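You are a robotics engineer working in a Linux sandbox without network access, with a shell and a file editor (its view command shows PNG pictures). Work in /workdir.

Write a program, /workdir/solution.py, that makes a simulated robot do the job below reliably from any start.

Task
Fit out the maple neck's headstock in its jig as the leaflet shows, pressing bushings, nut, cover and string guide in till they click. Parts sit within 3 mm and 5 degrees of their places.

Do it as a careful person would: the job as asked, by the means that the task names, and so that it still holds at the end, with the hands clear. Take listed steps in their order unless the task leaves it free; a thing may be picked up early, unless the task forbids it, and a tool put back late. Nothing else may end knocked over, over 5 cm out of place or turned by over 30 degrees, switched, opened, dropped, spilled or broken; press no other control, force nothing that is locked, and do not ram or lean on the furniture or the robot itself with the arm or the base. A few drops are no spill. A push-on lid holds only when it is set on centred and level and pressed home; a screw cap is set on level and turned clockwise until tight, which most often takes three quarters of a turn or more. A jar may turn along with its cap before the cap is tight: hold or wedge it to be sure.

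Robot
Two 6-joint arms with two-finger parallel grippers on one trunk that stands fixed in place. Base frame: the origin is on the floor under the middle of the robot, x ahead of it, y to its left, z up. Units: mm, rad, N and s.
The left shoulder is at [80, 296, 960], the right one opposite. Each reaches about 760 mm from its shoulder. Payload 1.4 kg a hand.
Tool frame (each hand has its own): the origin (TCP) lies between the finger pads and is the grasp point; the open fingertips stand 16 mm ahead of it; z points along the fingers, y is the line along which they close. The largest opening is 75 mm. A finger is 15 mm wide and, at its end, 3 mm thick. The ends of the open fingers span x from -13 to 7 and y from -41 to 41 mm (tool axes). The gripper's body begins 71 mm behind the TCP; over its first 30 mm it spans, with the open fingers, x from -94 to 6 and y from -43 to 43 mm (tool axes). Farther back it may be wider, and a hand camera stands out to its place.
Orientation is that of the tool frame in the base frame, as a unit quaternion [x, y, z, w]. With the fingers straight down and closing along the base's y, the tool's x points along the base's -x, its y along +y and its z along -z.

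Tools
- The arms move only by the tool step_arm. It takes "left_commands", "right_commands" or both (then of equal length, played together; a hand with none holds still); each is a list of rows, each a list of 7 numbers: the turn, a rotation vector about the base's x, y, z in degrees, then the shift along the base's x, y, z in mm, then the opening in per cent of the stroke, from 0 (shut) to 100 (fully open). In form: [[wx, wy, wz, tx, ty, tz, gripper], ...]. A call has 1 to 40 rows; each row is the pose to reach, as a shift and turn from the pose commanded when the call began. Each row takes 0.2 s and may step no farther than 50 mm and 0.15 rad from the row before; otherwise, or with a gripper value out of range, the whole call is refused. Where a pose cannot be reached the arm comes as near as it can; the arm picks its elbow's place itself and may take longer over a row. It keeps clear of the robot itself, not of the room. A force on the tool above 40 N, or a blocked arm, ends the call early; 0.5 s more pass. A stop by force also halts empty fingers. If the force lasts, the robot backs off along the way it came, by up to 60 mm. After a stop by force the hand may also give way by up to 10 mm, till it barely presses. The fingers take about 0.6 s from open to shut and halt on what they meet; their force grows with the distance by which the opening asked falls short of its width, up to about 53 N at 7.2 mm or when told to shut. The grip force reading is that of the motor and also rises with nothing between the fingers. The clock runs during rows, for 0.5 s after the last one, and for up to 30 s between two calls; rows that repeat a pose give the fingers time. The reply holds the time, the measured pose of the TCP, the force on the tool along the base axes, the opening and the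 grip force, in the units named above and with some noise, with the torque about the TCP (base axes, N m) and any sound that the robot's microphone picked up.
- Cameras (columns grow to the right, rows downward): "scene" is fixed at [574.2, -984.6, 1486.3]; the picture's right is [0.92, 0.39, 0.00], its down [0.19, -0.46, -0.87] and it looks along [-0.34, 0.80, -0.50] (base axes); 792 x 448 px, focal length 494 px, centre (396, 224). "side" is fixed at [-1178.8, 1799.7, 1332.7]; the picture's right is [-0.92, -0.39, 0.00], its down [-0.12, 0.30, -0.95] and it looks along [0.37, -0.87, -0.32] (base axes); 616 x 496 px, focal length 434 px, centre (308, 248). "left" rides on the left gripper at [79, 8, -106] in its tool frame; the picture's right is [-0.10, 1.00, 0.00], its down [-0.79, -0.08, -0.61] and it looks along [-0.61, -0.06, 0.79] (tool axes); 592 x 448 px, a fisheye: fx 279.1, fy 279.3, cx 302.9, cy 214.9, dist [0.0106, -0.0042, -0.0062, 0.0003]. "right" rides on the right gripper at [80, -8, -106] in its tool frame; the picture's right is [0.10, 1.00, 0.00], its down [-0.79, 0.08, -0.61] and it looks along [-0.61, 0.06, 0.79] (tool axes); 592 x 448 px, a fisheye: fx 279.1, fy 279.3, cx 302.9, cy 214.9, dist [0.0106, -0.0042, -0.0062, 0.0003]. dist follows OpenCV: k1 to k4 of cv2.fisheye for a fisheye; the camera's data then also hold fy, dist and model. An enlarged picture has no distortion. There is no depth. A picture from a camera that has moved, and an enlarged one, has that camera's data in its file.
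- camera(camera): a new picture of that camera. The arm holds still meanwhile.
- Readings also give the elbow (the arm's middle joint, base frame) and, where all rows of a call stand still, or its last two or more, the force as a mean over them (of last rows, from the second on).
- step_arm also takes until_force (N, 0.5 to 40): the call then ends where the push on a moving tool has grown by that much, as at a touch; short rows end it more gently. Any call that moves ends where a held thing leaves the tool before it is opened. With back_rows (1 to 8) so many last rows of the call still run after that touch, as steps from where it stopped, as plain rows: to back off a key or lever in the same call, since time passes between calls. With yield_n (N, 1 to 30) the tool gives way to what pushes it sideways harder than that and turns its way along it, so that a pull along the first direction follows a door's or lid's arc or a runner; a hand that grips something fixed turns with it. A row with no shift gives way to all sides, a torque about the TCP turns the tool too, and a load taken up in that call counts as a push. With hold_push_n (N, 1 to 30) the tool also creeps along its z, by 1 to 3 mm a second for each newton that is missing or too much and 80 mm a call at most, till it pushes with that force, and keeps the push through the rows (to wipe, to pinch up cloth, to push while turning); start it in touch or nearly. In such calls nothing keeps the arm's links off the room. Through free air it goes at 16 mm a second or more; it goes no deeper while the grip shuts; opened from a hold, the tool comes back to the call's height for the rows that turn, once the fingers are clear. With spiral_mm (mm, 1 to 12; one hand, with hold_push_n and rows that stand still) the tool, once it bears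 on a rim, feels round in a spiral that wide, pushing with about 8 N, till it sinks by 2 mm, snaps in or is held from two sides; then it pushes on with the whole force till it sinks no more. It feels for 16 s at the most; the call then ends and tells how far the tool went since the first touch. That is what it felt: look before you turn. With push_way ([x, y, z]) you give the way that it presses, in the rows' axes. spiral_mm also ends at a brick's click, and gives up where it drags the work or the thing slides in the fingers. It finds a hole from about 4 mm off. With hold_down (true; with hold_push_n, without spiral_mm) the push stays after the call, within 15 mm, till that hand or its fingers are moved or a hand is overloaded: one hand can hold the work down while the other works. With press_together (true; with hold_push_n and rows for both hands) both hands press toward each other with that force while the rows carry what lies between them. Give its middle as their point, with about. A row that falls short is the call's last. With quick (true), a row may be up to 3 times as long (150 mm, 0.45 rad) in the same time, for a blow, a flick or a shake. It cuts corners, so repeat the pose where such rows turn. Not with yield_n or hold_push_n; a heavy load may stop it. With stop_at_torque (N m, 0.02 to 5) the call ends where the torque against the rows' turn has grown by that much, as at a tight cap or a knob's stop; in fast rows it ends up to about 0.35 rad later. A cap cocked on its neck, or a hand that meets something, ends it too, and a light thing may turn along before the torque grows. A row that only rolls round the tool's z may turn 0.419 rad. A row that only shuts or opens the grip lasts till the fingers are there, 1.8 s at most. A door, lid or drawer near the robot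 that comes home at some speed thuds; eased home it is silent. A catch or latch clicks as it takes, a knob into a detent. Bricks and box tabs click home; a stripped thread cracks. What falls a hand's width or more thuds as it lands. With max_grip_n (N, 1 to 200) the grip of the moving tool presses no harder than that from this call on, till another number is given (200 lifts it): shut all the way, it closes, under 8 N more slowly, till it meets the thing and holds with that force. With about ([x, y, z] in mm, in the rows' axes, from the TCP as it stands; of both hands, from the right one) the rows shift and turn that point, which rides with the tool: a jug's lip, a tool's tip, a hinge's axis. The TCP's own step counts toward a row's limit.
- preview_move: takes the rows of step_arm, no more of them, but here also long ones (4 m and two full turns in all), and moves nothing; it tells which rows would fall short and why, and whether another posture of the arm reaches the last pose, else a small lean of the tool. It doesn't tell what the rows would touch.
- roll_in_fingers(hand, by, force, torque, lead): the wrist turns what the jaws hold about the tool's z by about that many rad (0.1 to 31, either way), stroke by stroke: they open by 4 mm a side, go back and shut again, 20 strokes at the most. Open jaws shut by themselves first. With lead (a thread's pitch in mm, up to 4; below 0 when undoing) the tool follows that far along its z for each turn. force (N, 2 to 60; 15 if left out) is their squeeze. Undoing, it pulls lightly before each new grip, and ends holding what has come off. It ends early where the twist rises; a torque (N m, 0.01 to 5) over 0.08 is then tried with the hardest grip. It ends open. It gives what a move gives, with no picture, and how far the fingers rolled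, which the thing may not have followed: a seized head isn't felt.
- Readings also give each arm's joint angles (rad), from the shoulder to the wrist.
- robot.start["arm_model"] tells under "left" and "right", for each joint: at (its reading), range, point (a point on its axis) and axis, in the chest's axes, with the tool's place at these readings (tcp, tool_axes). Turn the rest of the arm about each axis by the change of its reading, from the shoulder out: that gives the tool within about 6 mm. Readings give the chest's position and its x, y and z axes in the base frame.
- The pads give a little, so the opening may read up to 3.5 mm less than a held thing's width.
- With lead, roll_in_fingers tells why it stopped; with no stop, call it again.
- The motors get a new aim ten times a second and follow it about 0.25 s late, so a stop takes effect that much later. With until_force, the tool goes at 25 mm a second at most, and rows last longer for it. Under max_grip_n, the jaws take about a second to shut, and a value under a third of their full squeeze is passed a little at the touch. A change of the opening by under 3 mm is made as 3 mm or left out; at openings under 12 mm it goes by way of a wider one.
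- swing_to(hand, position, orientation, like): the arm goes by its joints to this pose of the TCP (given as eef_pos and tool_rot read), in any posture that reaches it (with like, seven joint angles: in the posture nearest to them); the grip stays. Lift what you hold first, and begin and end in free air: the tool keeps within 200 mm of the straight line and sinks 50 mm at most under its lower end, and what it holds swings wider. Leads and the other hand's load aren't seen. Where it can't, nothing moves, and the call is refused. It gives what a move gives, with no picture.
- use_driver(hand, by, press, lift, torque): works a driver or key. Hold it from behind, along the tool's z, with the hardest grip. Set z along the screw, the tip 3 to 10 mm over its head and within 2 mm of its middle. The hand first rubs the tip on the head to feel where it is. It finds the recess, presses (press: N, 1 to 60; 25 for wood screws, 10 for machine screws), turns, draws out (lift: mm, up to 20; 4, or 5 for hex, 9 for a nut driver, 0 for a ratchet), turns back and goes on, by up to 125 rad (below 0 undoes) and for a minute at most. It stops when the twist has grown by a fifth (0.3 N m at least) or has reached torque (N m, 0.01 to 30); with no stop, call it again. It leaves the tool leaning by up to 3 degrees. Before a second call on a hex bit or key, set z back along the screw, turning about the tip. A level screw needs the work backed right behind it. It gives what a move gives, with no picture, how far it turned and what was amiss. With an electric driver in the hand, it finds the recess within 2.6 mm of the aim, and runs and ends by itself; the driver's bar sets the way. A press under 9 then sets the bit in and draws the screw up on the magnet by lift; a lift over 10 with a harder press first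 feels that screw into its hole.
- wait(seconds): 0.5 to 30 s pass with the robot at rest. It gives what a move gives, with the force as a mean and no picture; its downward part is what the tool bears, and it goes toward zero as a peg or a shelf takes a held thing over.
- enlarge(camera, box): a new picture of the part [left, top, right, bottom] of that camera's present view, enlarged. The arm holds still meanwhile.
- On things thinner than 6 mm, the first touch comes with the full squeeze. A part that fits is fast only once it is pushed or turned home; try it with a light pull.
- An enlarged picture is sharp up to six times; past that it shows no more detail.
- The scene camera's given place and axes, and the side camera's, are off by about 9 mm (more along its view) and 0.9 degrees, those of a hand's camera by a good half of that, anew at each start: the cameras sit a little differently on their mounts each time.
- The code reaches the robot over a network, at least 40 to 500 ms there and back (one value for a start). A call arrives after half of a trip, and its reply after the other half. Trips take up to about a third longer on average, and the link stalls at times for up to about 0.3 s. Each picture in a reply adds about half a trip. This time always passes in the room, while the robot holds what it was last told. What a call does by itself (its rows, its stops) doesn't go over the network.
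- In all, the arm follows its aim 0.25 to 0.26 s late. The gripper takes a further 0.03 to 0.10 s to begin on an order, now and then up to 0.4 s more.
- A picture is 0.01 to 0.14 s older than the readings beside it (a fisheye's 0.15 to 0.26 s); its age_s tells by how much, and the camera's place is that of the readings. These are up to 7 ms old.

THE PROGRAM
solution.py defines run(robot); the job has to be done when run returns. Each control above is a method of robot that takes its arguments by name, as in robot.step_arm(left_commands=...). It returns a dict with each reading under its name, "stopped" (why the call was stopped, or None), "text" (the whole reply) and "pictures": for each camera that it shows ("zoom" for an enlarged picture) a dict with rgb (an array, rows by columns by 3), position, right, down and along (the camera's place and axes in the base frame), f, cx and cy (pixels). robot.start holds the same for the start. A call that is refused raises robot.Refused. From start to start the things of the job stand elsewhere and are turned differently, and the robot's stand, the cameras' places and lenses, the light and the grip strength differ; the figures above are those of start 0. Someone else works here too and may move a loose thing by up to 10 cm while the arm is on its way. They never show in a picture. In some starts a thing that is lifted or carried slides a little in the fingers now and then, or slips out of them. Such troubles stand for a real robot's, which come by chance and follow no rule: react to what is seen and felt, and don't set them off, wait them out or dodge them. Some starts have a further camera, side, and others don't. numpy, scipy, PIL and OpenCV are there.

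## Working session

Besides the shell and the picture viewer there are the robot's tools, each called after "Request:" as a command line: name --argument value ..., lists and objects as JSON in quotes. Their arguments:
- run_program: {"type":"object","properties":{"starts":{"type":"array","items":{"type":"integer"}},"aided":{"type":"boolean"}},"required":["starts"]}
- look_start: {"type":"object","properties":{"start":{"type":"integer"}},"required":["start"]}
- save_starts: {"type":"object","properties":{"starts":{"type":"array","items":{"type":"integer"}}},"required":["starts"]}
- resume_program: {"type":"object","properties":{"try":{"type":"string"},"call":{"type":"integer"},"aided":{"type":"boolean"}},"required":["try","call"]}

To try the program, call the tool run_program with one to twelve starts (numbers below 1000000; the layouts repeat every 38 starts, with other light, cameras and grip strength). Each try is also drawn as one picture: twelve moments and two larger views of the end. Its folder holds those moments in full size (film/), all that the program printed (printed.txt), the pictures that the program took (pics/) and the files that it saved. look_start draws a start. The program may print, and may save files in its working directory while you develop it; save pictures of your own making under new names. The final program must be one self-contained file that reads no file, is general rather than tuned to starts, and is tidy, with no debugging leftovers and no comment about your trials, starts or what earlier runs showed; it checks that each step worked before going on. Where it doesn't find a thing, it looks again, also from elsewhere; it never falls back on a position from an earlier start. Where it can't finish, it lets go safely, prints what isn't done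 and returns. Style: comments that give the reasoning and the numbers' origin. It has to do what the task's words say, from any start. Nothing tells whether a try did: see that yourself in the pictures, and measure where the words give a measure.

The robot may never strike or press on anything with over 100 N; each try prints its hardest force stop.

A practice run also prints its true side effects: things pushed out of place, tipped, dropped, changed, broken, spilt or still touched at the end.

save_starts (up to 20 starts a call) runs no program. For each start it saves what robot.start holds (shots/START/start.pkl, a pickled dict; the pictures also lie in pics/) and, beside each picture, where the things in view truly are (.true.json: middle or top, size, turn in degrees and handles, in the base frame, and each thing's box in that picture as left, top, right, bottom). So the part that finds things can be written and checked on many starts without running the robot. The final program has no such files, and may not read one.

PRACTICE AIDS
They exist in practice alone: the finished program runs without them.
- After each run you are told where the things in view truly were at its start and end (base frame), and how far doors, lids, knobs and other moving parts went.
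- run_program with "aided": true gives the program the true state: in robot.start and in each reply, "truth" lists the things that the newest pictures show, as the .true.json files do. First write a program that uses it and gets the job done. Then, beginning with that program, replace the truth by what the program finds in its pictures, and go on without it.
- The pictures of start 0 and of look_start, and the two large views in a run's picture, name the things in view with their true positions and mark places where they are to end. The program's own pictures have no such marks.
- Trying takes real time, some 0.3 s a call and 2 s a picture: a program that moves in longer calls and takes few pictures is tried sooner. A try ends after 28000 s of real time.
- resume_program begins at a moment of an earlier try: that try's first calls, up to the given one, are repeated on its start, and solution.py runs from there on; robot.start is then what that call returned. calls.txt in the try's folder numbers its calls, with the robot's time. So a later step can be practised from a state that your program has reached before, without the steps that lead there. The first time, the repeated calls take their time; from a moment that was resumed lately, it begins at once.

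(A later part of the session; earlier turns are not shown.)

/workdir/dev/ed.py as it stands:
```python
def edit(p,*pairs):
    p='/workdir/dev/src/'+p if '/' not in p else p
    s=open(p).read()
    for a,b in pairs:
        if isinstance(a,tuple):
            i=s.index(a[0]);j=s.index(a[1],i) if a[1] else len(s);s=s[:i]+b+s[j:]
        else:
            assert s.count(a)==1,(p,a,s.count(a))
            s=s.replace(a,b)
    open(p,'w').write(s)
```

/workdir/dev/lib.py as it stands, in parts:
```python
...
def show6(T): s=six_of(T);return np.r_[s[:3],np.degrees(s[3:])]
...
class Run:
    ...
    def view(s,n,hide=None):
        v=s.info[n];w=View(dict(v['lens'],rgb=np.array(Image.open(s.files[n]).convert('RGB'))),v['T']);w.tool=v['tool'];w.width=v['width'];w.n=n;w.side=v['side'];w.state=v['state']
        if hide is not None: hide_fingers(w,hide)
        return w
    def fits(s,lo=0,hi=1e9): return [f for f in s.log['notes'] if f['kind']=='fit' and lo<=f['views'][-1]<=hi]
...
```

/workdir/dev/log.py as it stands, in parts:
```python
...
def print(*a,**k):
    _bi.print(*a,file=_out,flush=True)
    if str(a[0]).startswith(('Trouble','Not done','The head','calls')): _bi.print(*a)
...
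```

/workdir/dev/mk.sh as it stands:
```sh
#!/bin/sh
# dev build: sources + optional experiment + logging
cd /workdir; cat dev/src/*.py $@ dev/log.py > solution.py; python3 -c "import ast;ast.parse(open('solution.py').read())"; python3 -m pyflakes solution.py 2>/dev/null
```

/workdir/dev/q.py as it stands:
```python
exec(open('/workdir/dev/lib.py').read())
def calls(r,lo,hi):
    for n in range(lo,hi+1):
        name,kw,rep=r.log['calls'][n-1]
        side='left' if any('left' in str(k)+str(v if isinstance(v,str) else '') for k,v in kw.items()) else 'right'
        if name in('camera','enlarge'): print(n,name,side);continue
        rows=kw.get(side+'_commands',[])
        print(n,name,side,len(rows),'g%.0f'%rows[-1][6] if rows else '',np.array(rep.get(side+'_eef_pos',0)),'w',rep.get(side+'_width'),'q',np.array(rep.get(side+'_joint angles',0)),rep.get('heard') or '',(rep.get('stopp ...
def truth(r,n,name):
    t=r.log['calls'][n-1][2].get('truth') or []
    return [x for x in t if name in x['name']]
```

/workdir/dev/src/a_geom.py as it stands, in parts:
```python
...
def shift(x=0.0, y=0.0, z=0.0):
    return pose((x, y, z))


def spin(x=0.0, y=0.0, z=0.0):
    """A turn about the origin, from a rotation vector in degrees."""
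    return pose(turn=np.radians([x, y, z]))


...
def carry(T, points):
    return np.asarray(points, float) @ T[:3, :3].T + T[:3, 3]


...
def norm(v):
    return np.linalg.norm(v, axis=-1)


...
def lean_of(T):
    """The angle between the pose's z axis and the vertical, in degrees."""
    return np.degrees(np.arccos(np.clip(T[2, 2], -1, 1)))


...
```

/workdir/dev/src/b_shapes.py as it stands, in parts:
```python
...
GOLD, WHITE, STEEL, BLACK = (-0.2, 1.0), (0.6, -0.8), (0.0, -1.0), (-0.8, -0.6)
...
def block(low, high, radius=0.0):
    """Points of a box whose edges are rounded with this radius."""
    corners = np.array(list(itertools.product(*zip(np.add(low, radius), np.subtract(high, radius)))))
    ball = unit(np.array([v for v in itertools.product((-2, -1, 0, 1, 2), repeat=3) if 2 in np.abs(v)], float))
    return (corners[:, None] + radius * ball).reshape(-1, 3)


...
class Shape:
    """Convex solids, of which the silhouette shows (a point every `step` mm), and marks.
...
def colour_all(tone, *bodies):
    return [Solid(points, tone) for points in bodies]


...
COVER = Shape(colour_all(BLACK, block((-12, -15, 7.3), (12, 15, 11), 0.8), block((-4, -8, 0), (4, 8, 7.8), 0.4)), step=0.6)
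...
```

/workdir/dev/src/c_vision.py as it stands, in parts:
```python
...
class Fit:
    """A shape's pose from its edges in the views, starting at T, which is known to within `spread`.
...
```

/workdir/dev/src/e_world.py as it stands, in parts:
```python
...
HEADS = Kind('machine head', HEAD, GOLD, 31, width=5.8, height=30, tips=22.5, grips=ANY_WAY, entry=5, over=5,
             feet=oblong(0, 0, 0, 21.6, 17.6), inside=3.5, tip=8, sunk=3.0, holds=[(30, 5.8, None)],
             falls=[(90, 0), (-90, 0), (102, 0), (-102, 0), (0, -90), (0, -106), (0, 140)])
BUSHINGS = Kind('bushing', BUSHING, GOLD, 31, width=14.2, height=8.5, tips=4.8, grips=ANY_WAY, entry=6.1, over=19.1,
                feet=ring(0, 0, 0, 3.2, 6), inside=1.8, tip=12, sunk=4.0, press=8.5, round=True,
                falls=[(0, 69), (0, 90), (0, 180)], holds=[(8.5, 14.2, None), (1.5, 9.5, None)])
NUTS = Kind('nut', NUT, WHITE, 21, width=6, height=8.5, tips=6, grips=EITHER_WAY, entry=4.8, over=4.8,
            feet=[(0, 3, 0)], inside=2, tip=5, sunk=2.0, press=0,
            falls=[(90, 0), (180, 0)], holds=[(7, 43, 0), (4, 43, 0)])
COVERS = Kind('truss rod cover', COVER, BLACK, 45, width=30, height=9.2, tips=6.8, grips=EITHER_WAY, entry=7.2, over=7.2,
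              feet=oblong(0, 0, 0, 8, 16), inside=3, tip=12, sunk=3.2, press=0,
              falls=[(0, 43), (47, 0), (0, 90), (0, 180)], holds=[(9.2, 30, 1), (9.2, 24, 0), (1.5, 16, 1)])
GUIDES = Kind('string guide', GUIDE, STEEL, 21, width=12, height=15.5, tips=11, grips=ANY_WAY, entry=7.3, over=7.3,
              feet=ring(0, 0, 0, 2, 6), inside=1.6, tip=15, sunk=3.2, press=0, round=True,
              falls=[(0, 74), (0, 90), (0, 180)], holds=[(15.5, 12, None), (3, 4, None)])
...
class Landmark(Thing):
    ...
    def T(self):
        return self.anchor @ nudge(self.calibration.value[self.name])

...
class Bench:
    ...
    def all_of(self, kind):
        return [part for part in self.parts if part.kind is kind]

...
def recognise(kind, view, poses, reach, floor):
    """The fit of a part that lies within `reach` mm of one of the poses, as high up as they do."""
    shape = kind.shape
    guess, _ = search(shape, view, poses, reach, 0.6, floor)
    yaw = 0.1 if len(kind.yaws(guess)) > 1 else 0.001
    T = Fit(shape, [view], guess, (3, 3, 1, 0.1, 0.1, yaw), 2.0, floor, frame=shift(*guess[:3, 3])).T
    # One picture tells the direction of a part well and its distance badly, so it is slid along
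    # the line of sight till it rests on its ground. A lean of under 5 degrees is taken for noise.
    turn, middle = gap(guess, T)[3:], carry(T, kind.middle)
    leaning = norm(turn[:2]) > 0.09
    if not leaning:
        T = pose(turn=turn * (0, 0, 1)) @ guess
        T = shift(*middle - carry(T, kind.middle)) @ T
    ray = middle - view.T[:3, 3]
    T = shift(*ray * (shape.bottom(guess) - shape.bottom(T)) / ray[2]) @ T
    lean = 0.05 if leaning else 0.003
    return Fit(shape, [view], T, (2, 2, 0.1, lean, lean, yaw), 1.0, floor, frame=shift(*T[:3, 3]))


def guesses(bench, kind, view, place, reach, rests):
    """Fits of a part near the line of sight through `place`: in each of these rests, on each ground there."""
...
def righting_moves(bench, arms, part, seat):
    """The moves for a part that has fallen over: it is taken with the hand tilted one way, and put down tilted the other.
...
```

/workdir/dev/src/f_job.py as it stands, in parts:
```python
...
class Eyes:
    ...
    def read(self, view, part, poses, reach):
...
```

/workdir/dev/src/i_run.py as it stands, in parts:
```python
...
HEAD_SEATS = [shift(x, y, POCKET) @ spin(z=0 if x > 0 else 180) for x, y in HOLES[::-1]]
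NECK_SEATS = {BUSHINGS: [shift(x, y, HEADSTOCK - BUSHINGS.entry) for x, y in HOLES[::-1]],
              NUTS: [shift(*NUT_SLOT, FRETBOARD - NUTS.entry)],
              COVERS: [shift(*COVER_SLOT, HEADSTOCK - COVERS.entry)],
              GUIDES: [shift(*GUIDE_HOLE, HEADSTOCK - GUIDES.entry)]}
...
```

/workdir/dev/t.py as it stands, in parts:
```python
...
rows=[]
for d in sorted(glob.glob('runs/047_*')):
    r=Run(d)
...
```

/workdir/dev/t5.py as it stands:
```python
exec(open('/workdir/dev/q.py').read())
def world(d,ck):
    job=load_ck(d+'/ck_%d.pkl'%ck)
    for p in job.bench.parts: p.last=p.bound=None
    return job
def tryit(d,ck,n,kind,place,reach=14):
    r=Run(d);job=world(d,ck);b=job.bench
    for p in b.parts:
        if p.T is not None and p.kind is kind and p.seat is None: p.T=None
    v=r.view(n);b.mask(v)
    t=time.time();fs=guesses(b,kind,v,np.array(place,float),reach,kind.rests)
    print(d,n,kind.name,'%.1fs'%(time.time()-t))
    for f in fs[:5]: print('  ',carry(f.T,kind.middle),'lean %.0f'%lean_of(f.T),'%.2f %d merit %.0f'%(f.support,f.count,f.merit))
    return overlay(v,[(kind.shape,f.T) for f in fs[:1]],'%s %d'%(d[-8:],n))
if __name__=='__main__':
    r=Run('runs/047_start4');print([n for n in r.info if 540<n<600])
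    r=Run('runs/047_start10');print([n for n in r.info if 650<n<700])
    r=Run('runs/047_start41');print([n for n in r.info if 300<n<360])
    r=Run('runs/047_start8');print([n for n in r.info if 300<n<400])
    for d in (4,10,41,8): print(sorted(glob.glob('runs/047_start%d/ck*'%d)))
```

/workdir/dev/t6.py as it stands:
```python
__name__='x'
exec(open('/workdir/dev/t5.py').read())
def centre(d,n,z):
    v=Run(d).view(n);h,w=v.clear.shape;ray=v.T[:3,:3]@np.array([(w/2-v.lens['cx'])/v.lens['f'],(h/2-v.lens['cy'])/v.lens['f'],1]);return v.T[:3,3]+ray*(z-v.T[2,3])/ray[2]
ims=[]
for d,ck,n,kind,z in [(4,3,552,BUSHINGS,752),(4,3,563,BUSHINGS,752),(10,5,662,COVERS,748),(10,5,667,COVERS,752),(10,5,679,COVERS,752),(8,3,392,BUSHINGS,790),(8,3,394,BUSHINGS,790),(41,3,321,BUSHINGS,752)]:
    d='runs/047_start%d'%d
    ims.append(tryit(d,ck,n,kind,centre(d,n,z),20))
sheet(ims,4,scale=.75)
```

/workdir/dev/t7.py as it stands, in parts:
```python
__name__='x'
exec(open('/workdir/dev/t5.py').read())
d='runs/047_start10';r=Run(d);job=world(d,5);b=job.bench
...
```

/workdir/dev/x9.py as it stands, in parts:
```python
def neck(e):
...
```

View /workdir/v/a.png

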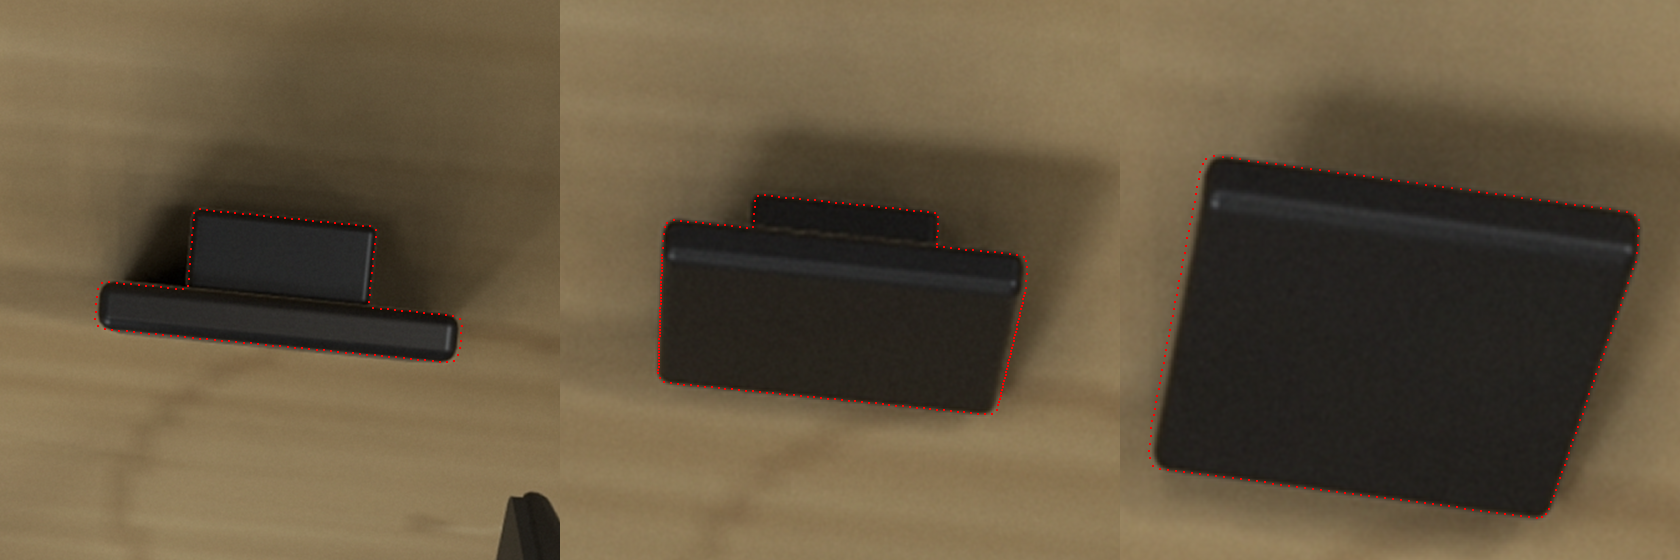

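```bash
cd /workdir; cat > dev/t8.py <<'E'
__name__='x'
exec(open('/workdir/dev/t5.py').read())
old=COVER
news=[old]+[Shape(colour_all(BLACK, block((-a, -b, c), (a, b, d), 0.8), block((-e, -f, z0), (e, f, c+.5), 0.4)), step=0.6) for a,b,c,d,e,f,z0 in [(11.9,14.85,7.15,10.85,3.95,7.8,0.15),(11.85,14.85,7.15,10.85,3.85,7.85,0.15),(11.8,14.8,7.2,10.8,3.8,7.8,0.2),(11.7,14.7,7.3,10.7,3.8,7.7,0.3)]]
res=[]
for d in sorted(glob.glob('runs/047_*')):
    r=Run(d);last={}
    for f in r.fits():
        if f['shape']=='COVER' and f['support']>0.5 and len(f['views'])==1: last[f['views'][0]]=f
    for n,f in list(last.items())[:4]:
        v=r.view(n,1.5);row=[]
        for sh in news:
            g=Fit(sh,[v],f['T'],*f['a'],**f['k']);row.append(g.support)
        res.append(row)
print(np.mean(res,0),np.min(res,0),len(res))
d='runs/047_start10';r=Run(d);job=world(d,5);b=job.bench
for sh in news:
    K=dataclasses.replace(COVERS,shape=sh,falls=[(0,38)])
    print([ '%.2f'%guesses(b,K,r.view(n,1.5),np.array([354,-30,746.]),14,K.rests[1:])[0].support for n in (662,667,679)])
E
python3 dev/t8.py
```

```text
[0.98 0.99 0.99 0.99 0.99] [0.55 0.59 0.58 0.57 0.6 ] 36
['0.98', '1.00', '1.00']
['1.00', '0.99', '1.00']
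['1.00', '1.00', '1.00']
['1.00', '1.00', '1.00']
['1.00', '1.00', '1.00']
```

```bash
cd /workdir; python3 - <<'E'
exec(open('/workdir/dev/ed.py').read())
edit('e_world.py',("falls=[(0, 43), (47, 0), (0, 90), (0, 180)]","falls=[(0, 38), (41, 0), (0, 90), (0, 180)]"),
("""A lean of under 5 degrees is taken for noise.
""","""A standing part's lean under 5 degrees is noise.
"""),
("leaning = norm(turn[:2]) > 0.09","leaning = norm(turn[:2]) > 0.09 or abs(guess[2, 2]) < 0.99"))
E
python3 dev/t6.py | grep -A1 runs
cat > dev/t9.py <<'E'
__name__='x'
exec(open('/workdir/dev/t5.py').read())
# righting costs for each kind and rest, at several places
for d,ck in (('runs/047_start4',3),('runs/047_start8',3)):
  job=world(d,ck);b=job.bench
  print(d,show6(b.jig.T))
  for kind in (HEADS,BUSHINGS,NUTS,COVERS,GUIDES):
    part=b.all_of(kind)[0];keep=part.T
    seat=(b.jig.T@HEAD_SEATS[0]) if kind is HEADS else b.neck.T@NECK_SEATS[kind][0]
    for rest in kind.rests[1:]:
        out=[];t=time.time()
        for yaw in range(0,360,45):
            part.T=shift(*carry(b.jig.T,(-150,100,0)))@spin(z=yaw)@rest
            m=min(righting_moves(b,job.arms,part,seat),key=lambda m:m.cost,default=None)
            out.append('-' if m is None else '%.1f%s/%.0f%s'%(m.cost,m.arm.side[0],lean_of(m.goal),'L' if m.last else ''))
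        print(kind.name,'%.0f'%lean_of(rest),out,'%.1fs'%((time.time()-t)/8))
    part.T=keep
E
python3 dev/t9.py
```

```text
runs/047_start4 552 bushing 0.2s
   [362.04   1.71 745.86] lean 69 0.93 207 merit 177
--
runs/047_start4 563 bushing 0.2s
   [361.16   2.71 745.83] lean 69 0.99 199 merit 197
--
runs/047_start10 662 truss rod cover 1.1s
   [355.62 -30.02 745.91] lean 39 0.88 207 merit 159
--
runs/047_start10 667 truss rod cover 0.9s
   [355.04 -30.03 745.93] lean 38 1.00 197 merit 197
--
runs/047_start10 679 truss rod cover 0.7s
   [355.94 -30.22 745.94] lean 38 0.99 187 merit 185
--
runs/047_start8 392 bushing 0.5s
   [ 467.61 -309.42  789.25] lean 0 0.93 167 merit 143
--
runs/047_start8 394 bushing 0.2s
   [ 479.84 -265.96  789.24] lean 0 0.79 122 merit 70
--
runs/047_start41 321 bushing 0.5s
   [498.4  364.42 756.23] lean 0 0.97 156 merit 146
runs/047_start4 [ 571.2  -217.12  739.76   -0.03   -0.06   -1.32]
machine head 90 ['0.1r/1', '9.3r/25', '9.7r/30', '9.8r/35', '9.1r/20', '0.1r/1', '2.1r/10', '2.1r/10'] 0.6s
machine head 90 ['9.1r/20', '0.1r/1', '2.1r/10', '2.2r/10', '0.1r/1', '9.3r/25', '9.7r/30', '9.8r/35'] 0.5s
machine head 102 ['10.3r/12', '11.5r/37', '11.9r/42', '12.0r/47', '11.3r/32', '10.3r/12', '11.2r/27', '11.2r/27'] 0.5s
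machine head 102 ['11.3r/32', '10.3r/12', '11.2r/27', '11.3r/27', '10.3r/12', '11.5r/37', '11.9r/42', '12.0r/47'] 0.5s
machine head 90 ['2.1r/10', '2.2r/10', '0.1r/1', '9.3r/25', '9.7r/30', '9.8r/35', '9.1r/20', '0.1r/1'] 0.4s
machine head 106 ['11.3r/31', '11.3r/31', '10.3r/16', '11.5r/41', '11.8r/46', '12.0r/51', '11.3r/36', '10.3r/16'] 0.5s
machine head 140 ['12.0r/80', '12.0r/80', '11.5r/65', '10.5r/50', '11.5r/70', '11.5r/70', '10.5r/50', '11.8r/75'] 0.2s
bushing 69 ['2.2r/9', '2.4r/9', '0.6l/4', '0.1r/1', '0.1r/1', '0.1r/1', '0.2r/2', '1.9r/9'] 0.7s
bushing 90 ['10.3r/30', '10.4r/30', '9.5l/25', '1.7r/10', '1.7r/10', '1.7r/10', '1.7r/10', '10.0r/30'] 0.7s
bushing 180 ['13.8r/105', '13.8r/105', '13.8r/105', '13.8r/105', '13.8r/105', '13.8r/105', '13.8r/105', '13.8r/105'] 1.0s
nut 90 ['3.6r/10', '12.6r/40', '13.2r/45', '13.3r/45', '7.1r/10', '3.6r/10', '3.6r/10', '3.6r/10'] 1.4s
nut 180 ['14.9r/125', '14.9r/125', '14.9r/125', '14.9r/125', '14.9r/125', '14.9r/125', '14.9r/125', '14.9r/125'] 1.5s
truss rod cover 38 ['0.3r/3', '0.3r/3', '0.2l/2', '0.2r/2', '0.2r/2', '0.2r/2', '0.2r/2', '0.2r/2'] 0.8s
truss rod cover 41 ['0.6r/1', '0.6r/1', '0.7r/1', '0.7r/1', '0.6l/1', '0.6r/1', '0.6r/1', '0.6r/1'] 0.7s
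truss rod cover 90 ['10.0r/30', '10.1r/30', '3.8r/10', '1.4r/10', '1.4r/10', '1.4r/10', '1.4r/10', '9.5r/20'] 0.7s
truss rod cover 180 ['13.8r/105', '13.8r/105', '13.0r/90', '13.0r/90', '13.8r/105', '13.8r/105', '13.0r/90', '13.0r/90'] 2.1s
string guide 74 ['0.7r/0L', '0.8r/0L', '0.4r/0L', '0.4r/0L', '0.7r/0L', '0.6r/0L', '0.4r/0L', '0.4r/0L'] 3.3s
string guide 90 ['8.8r/80', '8.9r/80', '1.8r/0L', '0.8r/0L', '2.1r/0L', '2.1r/0L', '0.8r/0L', '8.7r/80'] 3.2s
string guide 180 ['12.6l/115', '12.6l/115', '12.6l/115', '12.6l/115', '12.6l/115', '12.6l/115', '12.6l/115', '12.6l/115'] 2.5s
runs/047_start8 [ 461.   -304.89  739.63   -0.02   -0.06   -0.05]
machine head 90 ['0.1r/1', '9.3r/25', '9.5r/30', '9.5r/30', '0.1r/1', '0.1r/1', '0.0l/0', '9.8r/30'] 0.5s
machine head 90 ['0.1r/1', '0.1r/1', '0.0l/0', '9.8r/30', '0.1r/1', '9.3r/25', '9.5r/30', '9.5r/30'] 0.5s
machine head 102 ['10.5r/12', '11.7r/37', '11.7r/37', '11.7r/37', '10.5r/12', '10.5r/12', '10.5l/12', '12.3r/42'] 0.5s
machine head 102 ['10.5r/12', '10.5r/12', '10.5l/12', '12.3r/42', '10.5r/12', '11.7r/37', '11.7r/37', '11.7r/37'] 0.5s
machine head 90 ['0.0l/0', '9.8r/30', '0.1r/1', '9.3r/25', '9.5r/30', '9.5r/30', '0.1r/1', '0.1r/1'] 0.4s
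machine head 106 ['10.5l/16', '12.5r/56', '10.5r/16', '11.7r/41', '11.7r/41', '11.7r/41', '10.5r/16', '10.5r/16'] 0.4s
machine head 140 ['11.8r/75', '11.8r/75', '10.5r/50', '10.5r/50', '10.5l/50', '12.9r/75', '10.5r/50', '11.8r/75'] 0.2s
bushing 69 ['2.1r/9', '1.1r/9', '0.2l/2', '0.2l/1', '0.1l/1', '0.6r/4', '0.2r/2', '2.1r/9'] 0.7s
bushing 90 ['10.2r/30', '3.0r/10', '1.6l/10', '1.6l/10', '1.6l/10', '3.1r/10', '1.7r/10', '10.2r/30'] 0.7s
bushing 180 ['13.8l/105', '13.8l/105', '13.8l/105', '13.8l/105', '13.8l/105', '13.8l/105', '13.8l/105', '13.8l/105'] 1.2s
nut 90 ['3.6r/10', '13.0r/45', '13.0r/45', '12.1r/30', '3.5l/10', '3.5l/10', '3.5l/10', '5.3r/10'] 1.5s
nut 180 ['15.0l/125', '15.0l/125', '15.0l/125', '15.4r/130', '15.0l/125', '15.0l/125', '15.0l/125', '15.4r/130'] 1.5s
truss rod cover 38 ['0.2r/2', '0.2r/2', '0.2l/2', '0.2r/2', '0.2l/2', '0.2r/2', '0.2r/2', '0.2r/2'] 0.8s
truss rod cover 41 ['0.6r/1', '0.6r/1', '0.6r/1', '0.6r/1', '0.6r/1', '0.6r/1', '0.6r/1', '0.6r/1'] 0.7s
truss rod cover 90 ['9.6r/25', '2.9r/10', '1.2l/10', '1.2l/10', '1.2l/10', '2.9r/10', '1.3r/10', '9.6r/25'] 0.7s
truss rod cover 180 ['13.0l/90', '13.5r/95', '13.0r/90', '13.0r/90', '13.0l/90', '13.5r/95', '13.0r/90', '13.0r/90'] 2.0s
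string guide 74 ['0.5r/0L', '0.5r/0L', '0.5r/0L', '0.5r/0L', '1.4r/0L', '1.1r/0L', '0.5r/0L', '0.5r/0L'] 3.5s
string guide 90 ['8.9r/80', '1.1r/0L', '0.9r/0L', '0.9r/0L', '3.3r/0L', '3.4r/0L', '0.9r/0L', '8.9r/80'] 3.3s
string guide 180 ['11.1l/105', '11.1l/105', '11.1l/105', '11.1l/105', '11.1l/105', '11.1l/105', '11.1l/105', '11.1l/105'] 2.8s
```

```bash
cd /workdir; cat dev/src/h_neck.py; sh dev/mk.sh
```

```text
# --------------------------------------------------------------------------- carrying the neck

POSTS = POCKET + HEADS.top - NECK_SEAT  # how far above its seat the neck meets the posts
CRADLE_END = 568.0  # along the neck: on this edge of the cradle it turns while its head is up


class NeckCarry:
    """Both hands take the neck to the jig and lay its heel in the cradle. Then the right one lowers the headstock.

    A far jig is reached only with the fingers leaning outward. The neck creeps in any grip that is
    not flat on its sides, so it is gripped upright and rolled along with the hands.
    """

    WEIGHT = 5.0  # N, from how far the arms sink under it
    HIGH = POSTS + 28  # two arms that hold one thing keep their height only to some 10 mm

    def __init__(self, eyes):
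        self.eyes, self.bench, self.arms = eyes, eyes.bench, eyes.arms
        self.right, self.left = self.arms
        self.start, self.seat = self.bench.neck.T, raised(self.bench.jig.T, NECK_SEAT)
        self.seat[:2, 3] = np.mean([carry(head.T, (0, 0, 30)) for head in self.bench.all_of(HEADS)], 0)[:2]
        self.openings = {self.right: 62, self.left: 73}  # the neck is 44 and 55 mm wide at the hands
        plans = {}
        for self.roll in range(0, 19, 2):
            plans[self.roll] = self.choose(self.right, (135, 128, 160), 90), self.choose(self.left, (480, 440, 400), -90)
        self.roll = min(plans, key=lambda roll: (roll / 8) ** 2 + sum(cost for cost, _ in plans[roll]))
        self.grips = {arm: grip for arm, (_, grip) in zip(self.arms, plans[self.roll])}
        for arm, grip in self.grips.items():  # DEV
            print('neck grip', arm.side, 'roll', self.roll, 'y %.0f tilt %.0f room %.2f' % (grip[1, 3], lean_of(grip @ spin(y=180)), arm.room(self.over(POSTS) @ grip)))  # DEV
        self.bias = {arm: np.zeros(3) for arm in self.arms}  # what each hand's aim has been found to need

    def over(self, head, heel=0.0, back=0.0, aside=0.0, roll=0.0):
        """The rolled neck's pose with its headstock's middle and its heel's low edge so high over their seats.

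        It is drawn `back` mm toward its head, and the heel lies `aside` mm outward.
        """
        roll = max(roll, self.roll)
        pitch, yaw = np.degrees([heel + 29 * np.sin(np.radians(roll)) - head, -aside]) / CRADLE_END
        return self.seat @ shift(0, -back, head + 3) @ spin(pitch, 0, yaw) @ spin(y=-roll) @ shift(z=-3)

    def choose(self, arm, places, yaw):
        """The best grip (tool pose in the neck's frame) at one of the places along the neck, and its cost."""
        grid = np.array(list(itertools.product(places, range(-10, 41, 5))))  # farther tilted, the camera would meet the posts
        grips = np.array([shift(y=y) @ pinch(18, 6, tilt, yaw) for y, tilt in grid])
        stations = self.start, self.over(self.HIGH, 30, 10, 9), self.over(self.HIGH), self.over(self.roll / 2)
        tools = np.array([T @ grips for T in stations])
        points = hand_points(self.openings[arm]) @ np.swapaxes(tools[..., :3, :3], -1, -2) + tools[..., None, :3, 3]
        clear = self.bench.clearance(points, self.bench.neck).min((0, 2))
        cost = (3 * np.maximum(0, 1 - arm.room(tools).min(0) / 0.2) ** 2 + 3 * np.maximum(0, 1 - clear) ** 2
                + (((grid - (places[0], 0)) / (150, 50)) ** 2).sum(1))
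        return cost.min(), grips[cost.argmin()]

    def holders(self):
        return [arm for arm in self.arms if arm.held is not None]

    def rehearse(self):
        """Where the posts seem to the right arm when it is bent as it will be with the neck, which will hide them."""
        arm = self.right
        arm.opening = self.openings[arm]
        self.eyes.go(arm, turned(self.over(POSTS + 18) @ self.grips[arm], arm.pivots[0], [-9])[0])
        tips = self.over(POSTS)[:3, 3]
        return carry(inv(self.eyes.lined_up(arm, self.bench.jig, (0, 0, PLATE), 75).error), tips) - tips

    def see(self, arm, T, spread):
        view = hide_fingers(arm.look(around(carry(arm.tool(), (25, 0, 0)), 90)))
        place = view.tool[:3, 3]
        fit = Fit(NECK, [view], T, spread, 3.0, frame=shift(*place))
        for pitch in (0, 4, -4, 8, -8, 12, -12):  # it may have slid, or swung down at its other end
            if fit.support < 0.7:
                guess = shift(*place) @ spin(x=pitch) @ shift(*-place) @ T
                fit = max(fit, locate(NECK, view, guess, place, 12, 3, (0, -5, -10)), key=lambda other: other.support)
        print('   neck', arm.side, s6(shift(*-view.tool[:3, 3]) @ fit.T @ inv(T) @ shift(*view.tool[:3, 3])), '%.2f %d' % (fit.support, fit.count), 'w %.1f' % arm.width)  # DEV
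        if fit.support < 0.55:
            raise Failure(f'the neck is not at the {arm.side} hand')
        return fit.T

    def regard(self, arm):
        """See how the neck sits in a hand. Gives its pose."""
        T = self.see(arm, arm.tool() @ arm.held, (2, 2, 2, 0.04, 0.04, 0.02))
        arm.held = inv(arm.tool()) @ T
        print('      at', s6(inv(self.seat) @ T), 'elbow %.2f' % arm.q[2])  # DEV
        return T

    def handy(self, arm, T):
        """The neck's pose T, rolled as far as the arm needs to reach its grip. On the bench there is no room to roll."""
        poses = np.array([T @ shift(z=18) @ spin(y=-roll) @ shift(z=-18) for roll in range(19 if T[2, 3] > BENCH + 15 else 1)])
        return poses[np.minimum(arm.room(shift(z=40) @ poses @ self.grips[arm]), 0.1).argmax()]

    def take(self, T, arms):
        """Grip the neck, which lies at T, with those of the arms that don't hold it yet."""
        free, seen = [arm for arm in arms if arm.held is None], {}
        self.eyes.busy = list(arms)
        for arm in free:
            arm.opening = self.openings[arm]
            arm.travel(raised(self.handy(arm, T) @ self.grips[arm], 40), max(CRUISE + 30, T[2, 3] + 60))
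        for arm in free:
            seen[arm] = self.handy(arm, self.see(arm, T, (2, 2, 1, 0.005, 0.005, 0.01)))
            arm.land(seen[arm] @ self.grips[arm], (0, 0, 0), (1.5, 1.5))
        for arm in free:
            arm.opening, arm.held = 0, inv(arm.tool()) @ seen[arm]
        run_arms({arm: [arm.q_aim] for arm in arms})
        for arm in arms:
            self.regard(arm)
            arm.load = self.WEIGHT / 2

    def goal(self, arm, T):
        """The hand's pose that has the neck at T. The grip keeps its planned turn, so that no errors add up."""
        tool = T @ self.grips[arm]
        tool[:3, 3] = (T @ inv(arm.held))[:3, 3] + self.bias[arm]
        return tool

    def bring(self, way, step):
        """Carry the neck through a list of poses."""
        plans = {arm: [arm.tool()] for arm in self.holders()}
        for T in way:
            count = max(len(between(poses[-1], self.goal(arm, T), step)) for arm, poses in plans.items())
            for arm, poses in plans.items():
                poses += between(poses[-1], self.goal(arm, T), count=count)
        run_arms({arm: arm.aims(arm.through(poses[1:] + poses[-1:] * 2)) for arm, poses in plans.items()})
        if any(arm.width < 30 for arm in plans):
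            raise Failure('a hand has lost the neck')

    def set_heel(self):
        """Lay the heel between the cradle's cheeks, which stand 12 mm high and leave it 2.7 mm on each side.

        Rolled by 8 degrees or more, its near edge dips in from well outside, and it slides home against the near cheek.
        """
        left, end = self.left, (-29, CRADLE_END, 0)
        for aside in (9, 14, 6, 18):
            left.load = self.WEIGHT / 2
            self.bring([self.over(self.HIGH, 26, 10, aside, 8)] * 2 + [self.over(self.HIGH, 8, 10, aside, 8)], 8)
            print('   heel', carry(inv(self.seat) @ self.regard(left), end) - end)  # DEV
            left.load = 0
            self.bring([self.over(self.HIGH, 0, 10, aside, 8), self.over(self.HIGH, -3, 10, -9, 8), self.over(self.HIGH, -3, 10, -5)], 3)
            off = carry(inv(self.seat) @ self.regard(left), end) - end
            print('   heel down', off)  # DEV
            if off[2] < 5 and off[0] < 4:
                return
        raise Failure('the heel does not go into the cradle')

    def hover(self, offset, height):
        """Come down to `height` over the seat, again and again, till the holes are within about 1 mm of the posts.

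        The hand comes from the side each time, so that the base joint takes up its play the same way.
        """
        arm = self.right
        for count in range(1, 13):
            self.bring([self.over(height + up, 0, back, -6) for up, back in ((11, 0), (11, 14), (11, 14), (11, 0), (0, 0))], 4)
            miss = (self.over(height) - self.regard(arm))[:3, 3] + offset
            print('   miss', height, miss, self.bias[arm])  # DEV
            if max(norm(miss[:2]) / 1.1, -miss[2] / 3.5) < 0.9 + 0.1 * count:
                return
            # The neck turns about its heel, so the holes move 1.3 times as far as the hand. Heights scatter most.
            self.bias[arm] = np.clip(self.bias[arm] + miss / (1.3, 1, 2) / min(0.7 + 0.5 * count, 3), -14, 14)

    def lower_head(self, offset):
        """Lower the headstock over the posts, which the holes clear by 2.2 mm, and then over their collars."""
        arm, rows = self.right, 21 * np.sin(np.radians(self.roll))  # the near holes lie so much lower, the far ones higher
        offset = offset + (0, 0, 1.5)  # the links bend under the load, unread
        self.bias[arm] = offset + (0, 3, 0)  # the heel drags in the cradle

        def height():
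            return (self.regard(arm) - self.seat)[2, 3] - offset[2]

        for aside in [np.zeros(3)] * 2 + list(ring(0, 0, 0, 2.5, 7)[[0, 3, 6, 2, 5, 1, 4]]):
            if height() < POSTS - rows - 5:
                break
            arm.load = 0.65 * self.WEIGHT
            self.bring([self.over(POSTS + rows + 14, 0, 0, -6)], 4)
            self.hover(offset + aside, POSTS + rows + 5)
            self.bring([self.over(POSTS - rows - 5, 0, 0, -6)], 3)
            arm.load = 0.35 * self.WEIGHT
            self.bring([self.over(POSTS - rows - 9, 0, 0, -6)], 3)
        else:
            raise Failure('the posts do not enter the holes')
        arm.load, self.bias[arm] = 0, offset
        rest = self.over(1.5 * rows, 0, 0, -6)  # its near edge rests on the machine heads
        self.bring([rest], 3)
        # The collars are 7 mm high and leave under 1 mm of play. Strokes to and fro pass the place where the neck drops.
        for way in ring(0, 0, 0, 1, 7)[[0, 3, 6, 2, 5, 1, 4] * 2]:
            print('   down', 1.5 * rows)  # DEV
            if height() < 1.5 * rows + 1.2:
                break
            arm.push(shift(*2 * way) @ self.goal(arm, rest), 3 * way + DOWN, (0, 0, 0), 6)
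        arm.ease()

    def release(self, arms):
        """Open slowly, so that a rolled neck settles flat in the fingers, and rise."""
        for part in (0, 0.15, 0.3, 1):
            for arm in arms:
                arm.opening, arm.load, arm.held = self.openings[arm] - 16 * (1 - part), 0, None
            run_arms({arm: [arm.q_aim] * 2 for arm in arms})
        for arm in arms:
            arm.move(raised(arm.tool(), 50), 10)

    def carry_across(self):
        self.take(self.start, self.arms)
        self.bring([raised(self.start, 15)], 5)
        self.bring([raised(self.start, NECK_SEAT + self.HIGH)] * 2, 15)
        for arm in self.arms:
            self.regard(arm)
        self.bring([self.over(self.HIGH, 30, 10)], 20)
        self.bias[self.right][2] = 0.6 * (self.over(self.HIGH) - self.regard(self.right))[2, 3]
        self.set_heel()
        self.release([self.left])
        self.eyes.park(self.right)

    def measure(self):
        """See how the neck lies on the jig, free of the hands."""
        arm, middle = self.right, carry(self.seat, (0, 20, HEADSTOCK))
        self.eyes.go(arm, vantage(arm, middle, 85, 10))
        view = self.bench.mask(arm.look(around(middle, 80)))
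        fit = locate(NECK, view, self.seat, middle, 20, 3, range(0, 36, 7))
        if fit.support < 0.6:
            raise Failure('the neck is not on the jig')
        flat = shift(*fit.T[:3, 3]) @ spin(z=yaw_of(fit.T))
        level = Fit(NECK, [view], flat, (3, 3, 3, 0.005, 0.005, 0.01), 2.0)  # it tells the height better
        print('neck', s6(inv(self.seat) @ fit.T), s6(inv(self.seat) @ level.T), '%.2f %.2f %d' % (fit.support, level.support, fit.count))  # DEV
        self.bench.neck = Thing(NECK, (level if level.support > fit.support - 0.05 else fit).T)
        return self.bench.neck.T, view

    def see_posts(self, neck, view):
        """See that a post stands in each hole, and where."""
        view.uncover()
        hide_fingers(view)
        for head in self.bench.all_of(HEADS):
            post = neck @ shift(z=-NECK_SEAT) @ head.seat
            fit = Fit(POST, [view], post, (1.5, 1.5, 0.3, 0.002, 0.002, 0.002), 2.0, neck[2, 3] + HEADSTOCK + 0.5)
            print('post', s6(inv(post) @ fit.T), '%.2f %d' % (fit.support, fit.count))  # DEV
            if fit.support < 0.5:
                raise Failure('a post does not stand in its hole')
            head.T = fit.T

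    def run(self):
        offset = self.rehearse()
        self.carry_across()
        for _ in range(4):
            try:
                self.lower_head(offset)
            except Failure:
                print('MISHAP in lower_head')  # DEV
                if self.right.width > 30:  # one that has slipped out is simply taken up again
                    raise
            self.release([self.right])
            T, view = self.measure()
            if abs(T[2, 3] - self.seat[2, 3]) < 2.8 and lean_of(inv(self.seat) @ T) < 0.9:
                return self.see_posts(T, view)
            self.take(T, [self.right])
        raise Failure('the neck does not come to lie flat')

    def retreat(self):
        """After a mishap: lay the neck back where it was taken."""
        for arm in self.holders():
            if arm.width < 30:
                self.release([arm])
        T = self.regard(self.holders()[0]) if self.holders() else self.bench.neck.T
        if abs(T[2, 3] - BENCH) > 3 or lean_of(T) > 1:
            self.take(T, self.arms)
            top = self.seat[2, 3] + self.HIGH
            self.bias = {arm: np.zeros(3) for arm in self.arms}
            if T[0, 3] > self.seat[0, 3] - 100:
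                self.bring([raised(self.regard(self.right), 20), self.over(self.HIGH, 30, 10)], 4)
            else:
                self.bring([raised(T, 20)], 4)
            self.bring([raised(self.start, top - BENCH)] * 2 + [raised(self.start, 12)], 15)
            for arm in self.arms:
                arm.load = 0
            self.bring([self.start], 3)
        if self.holders():
            self.release(self.holders())
```

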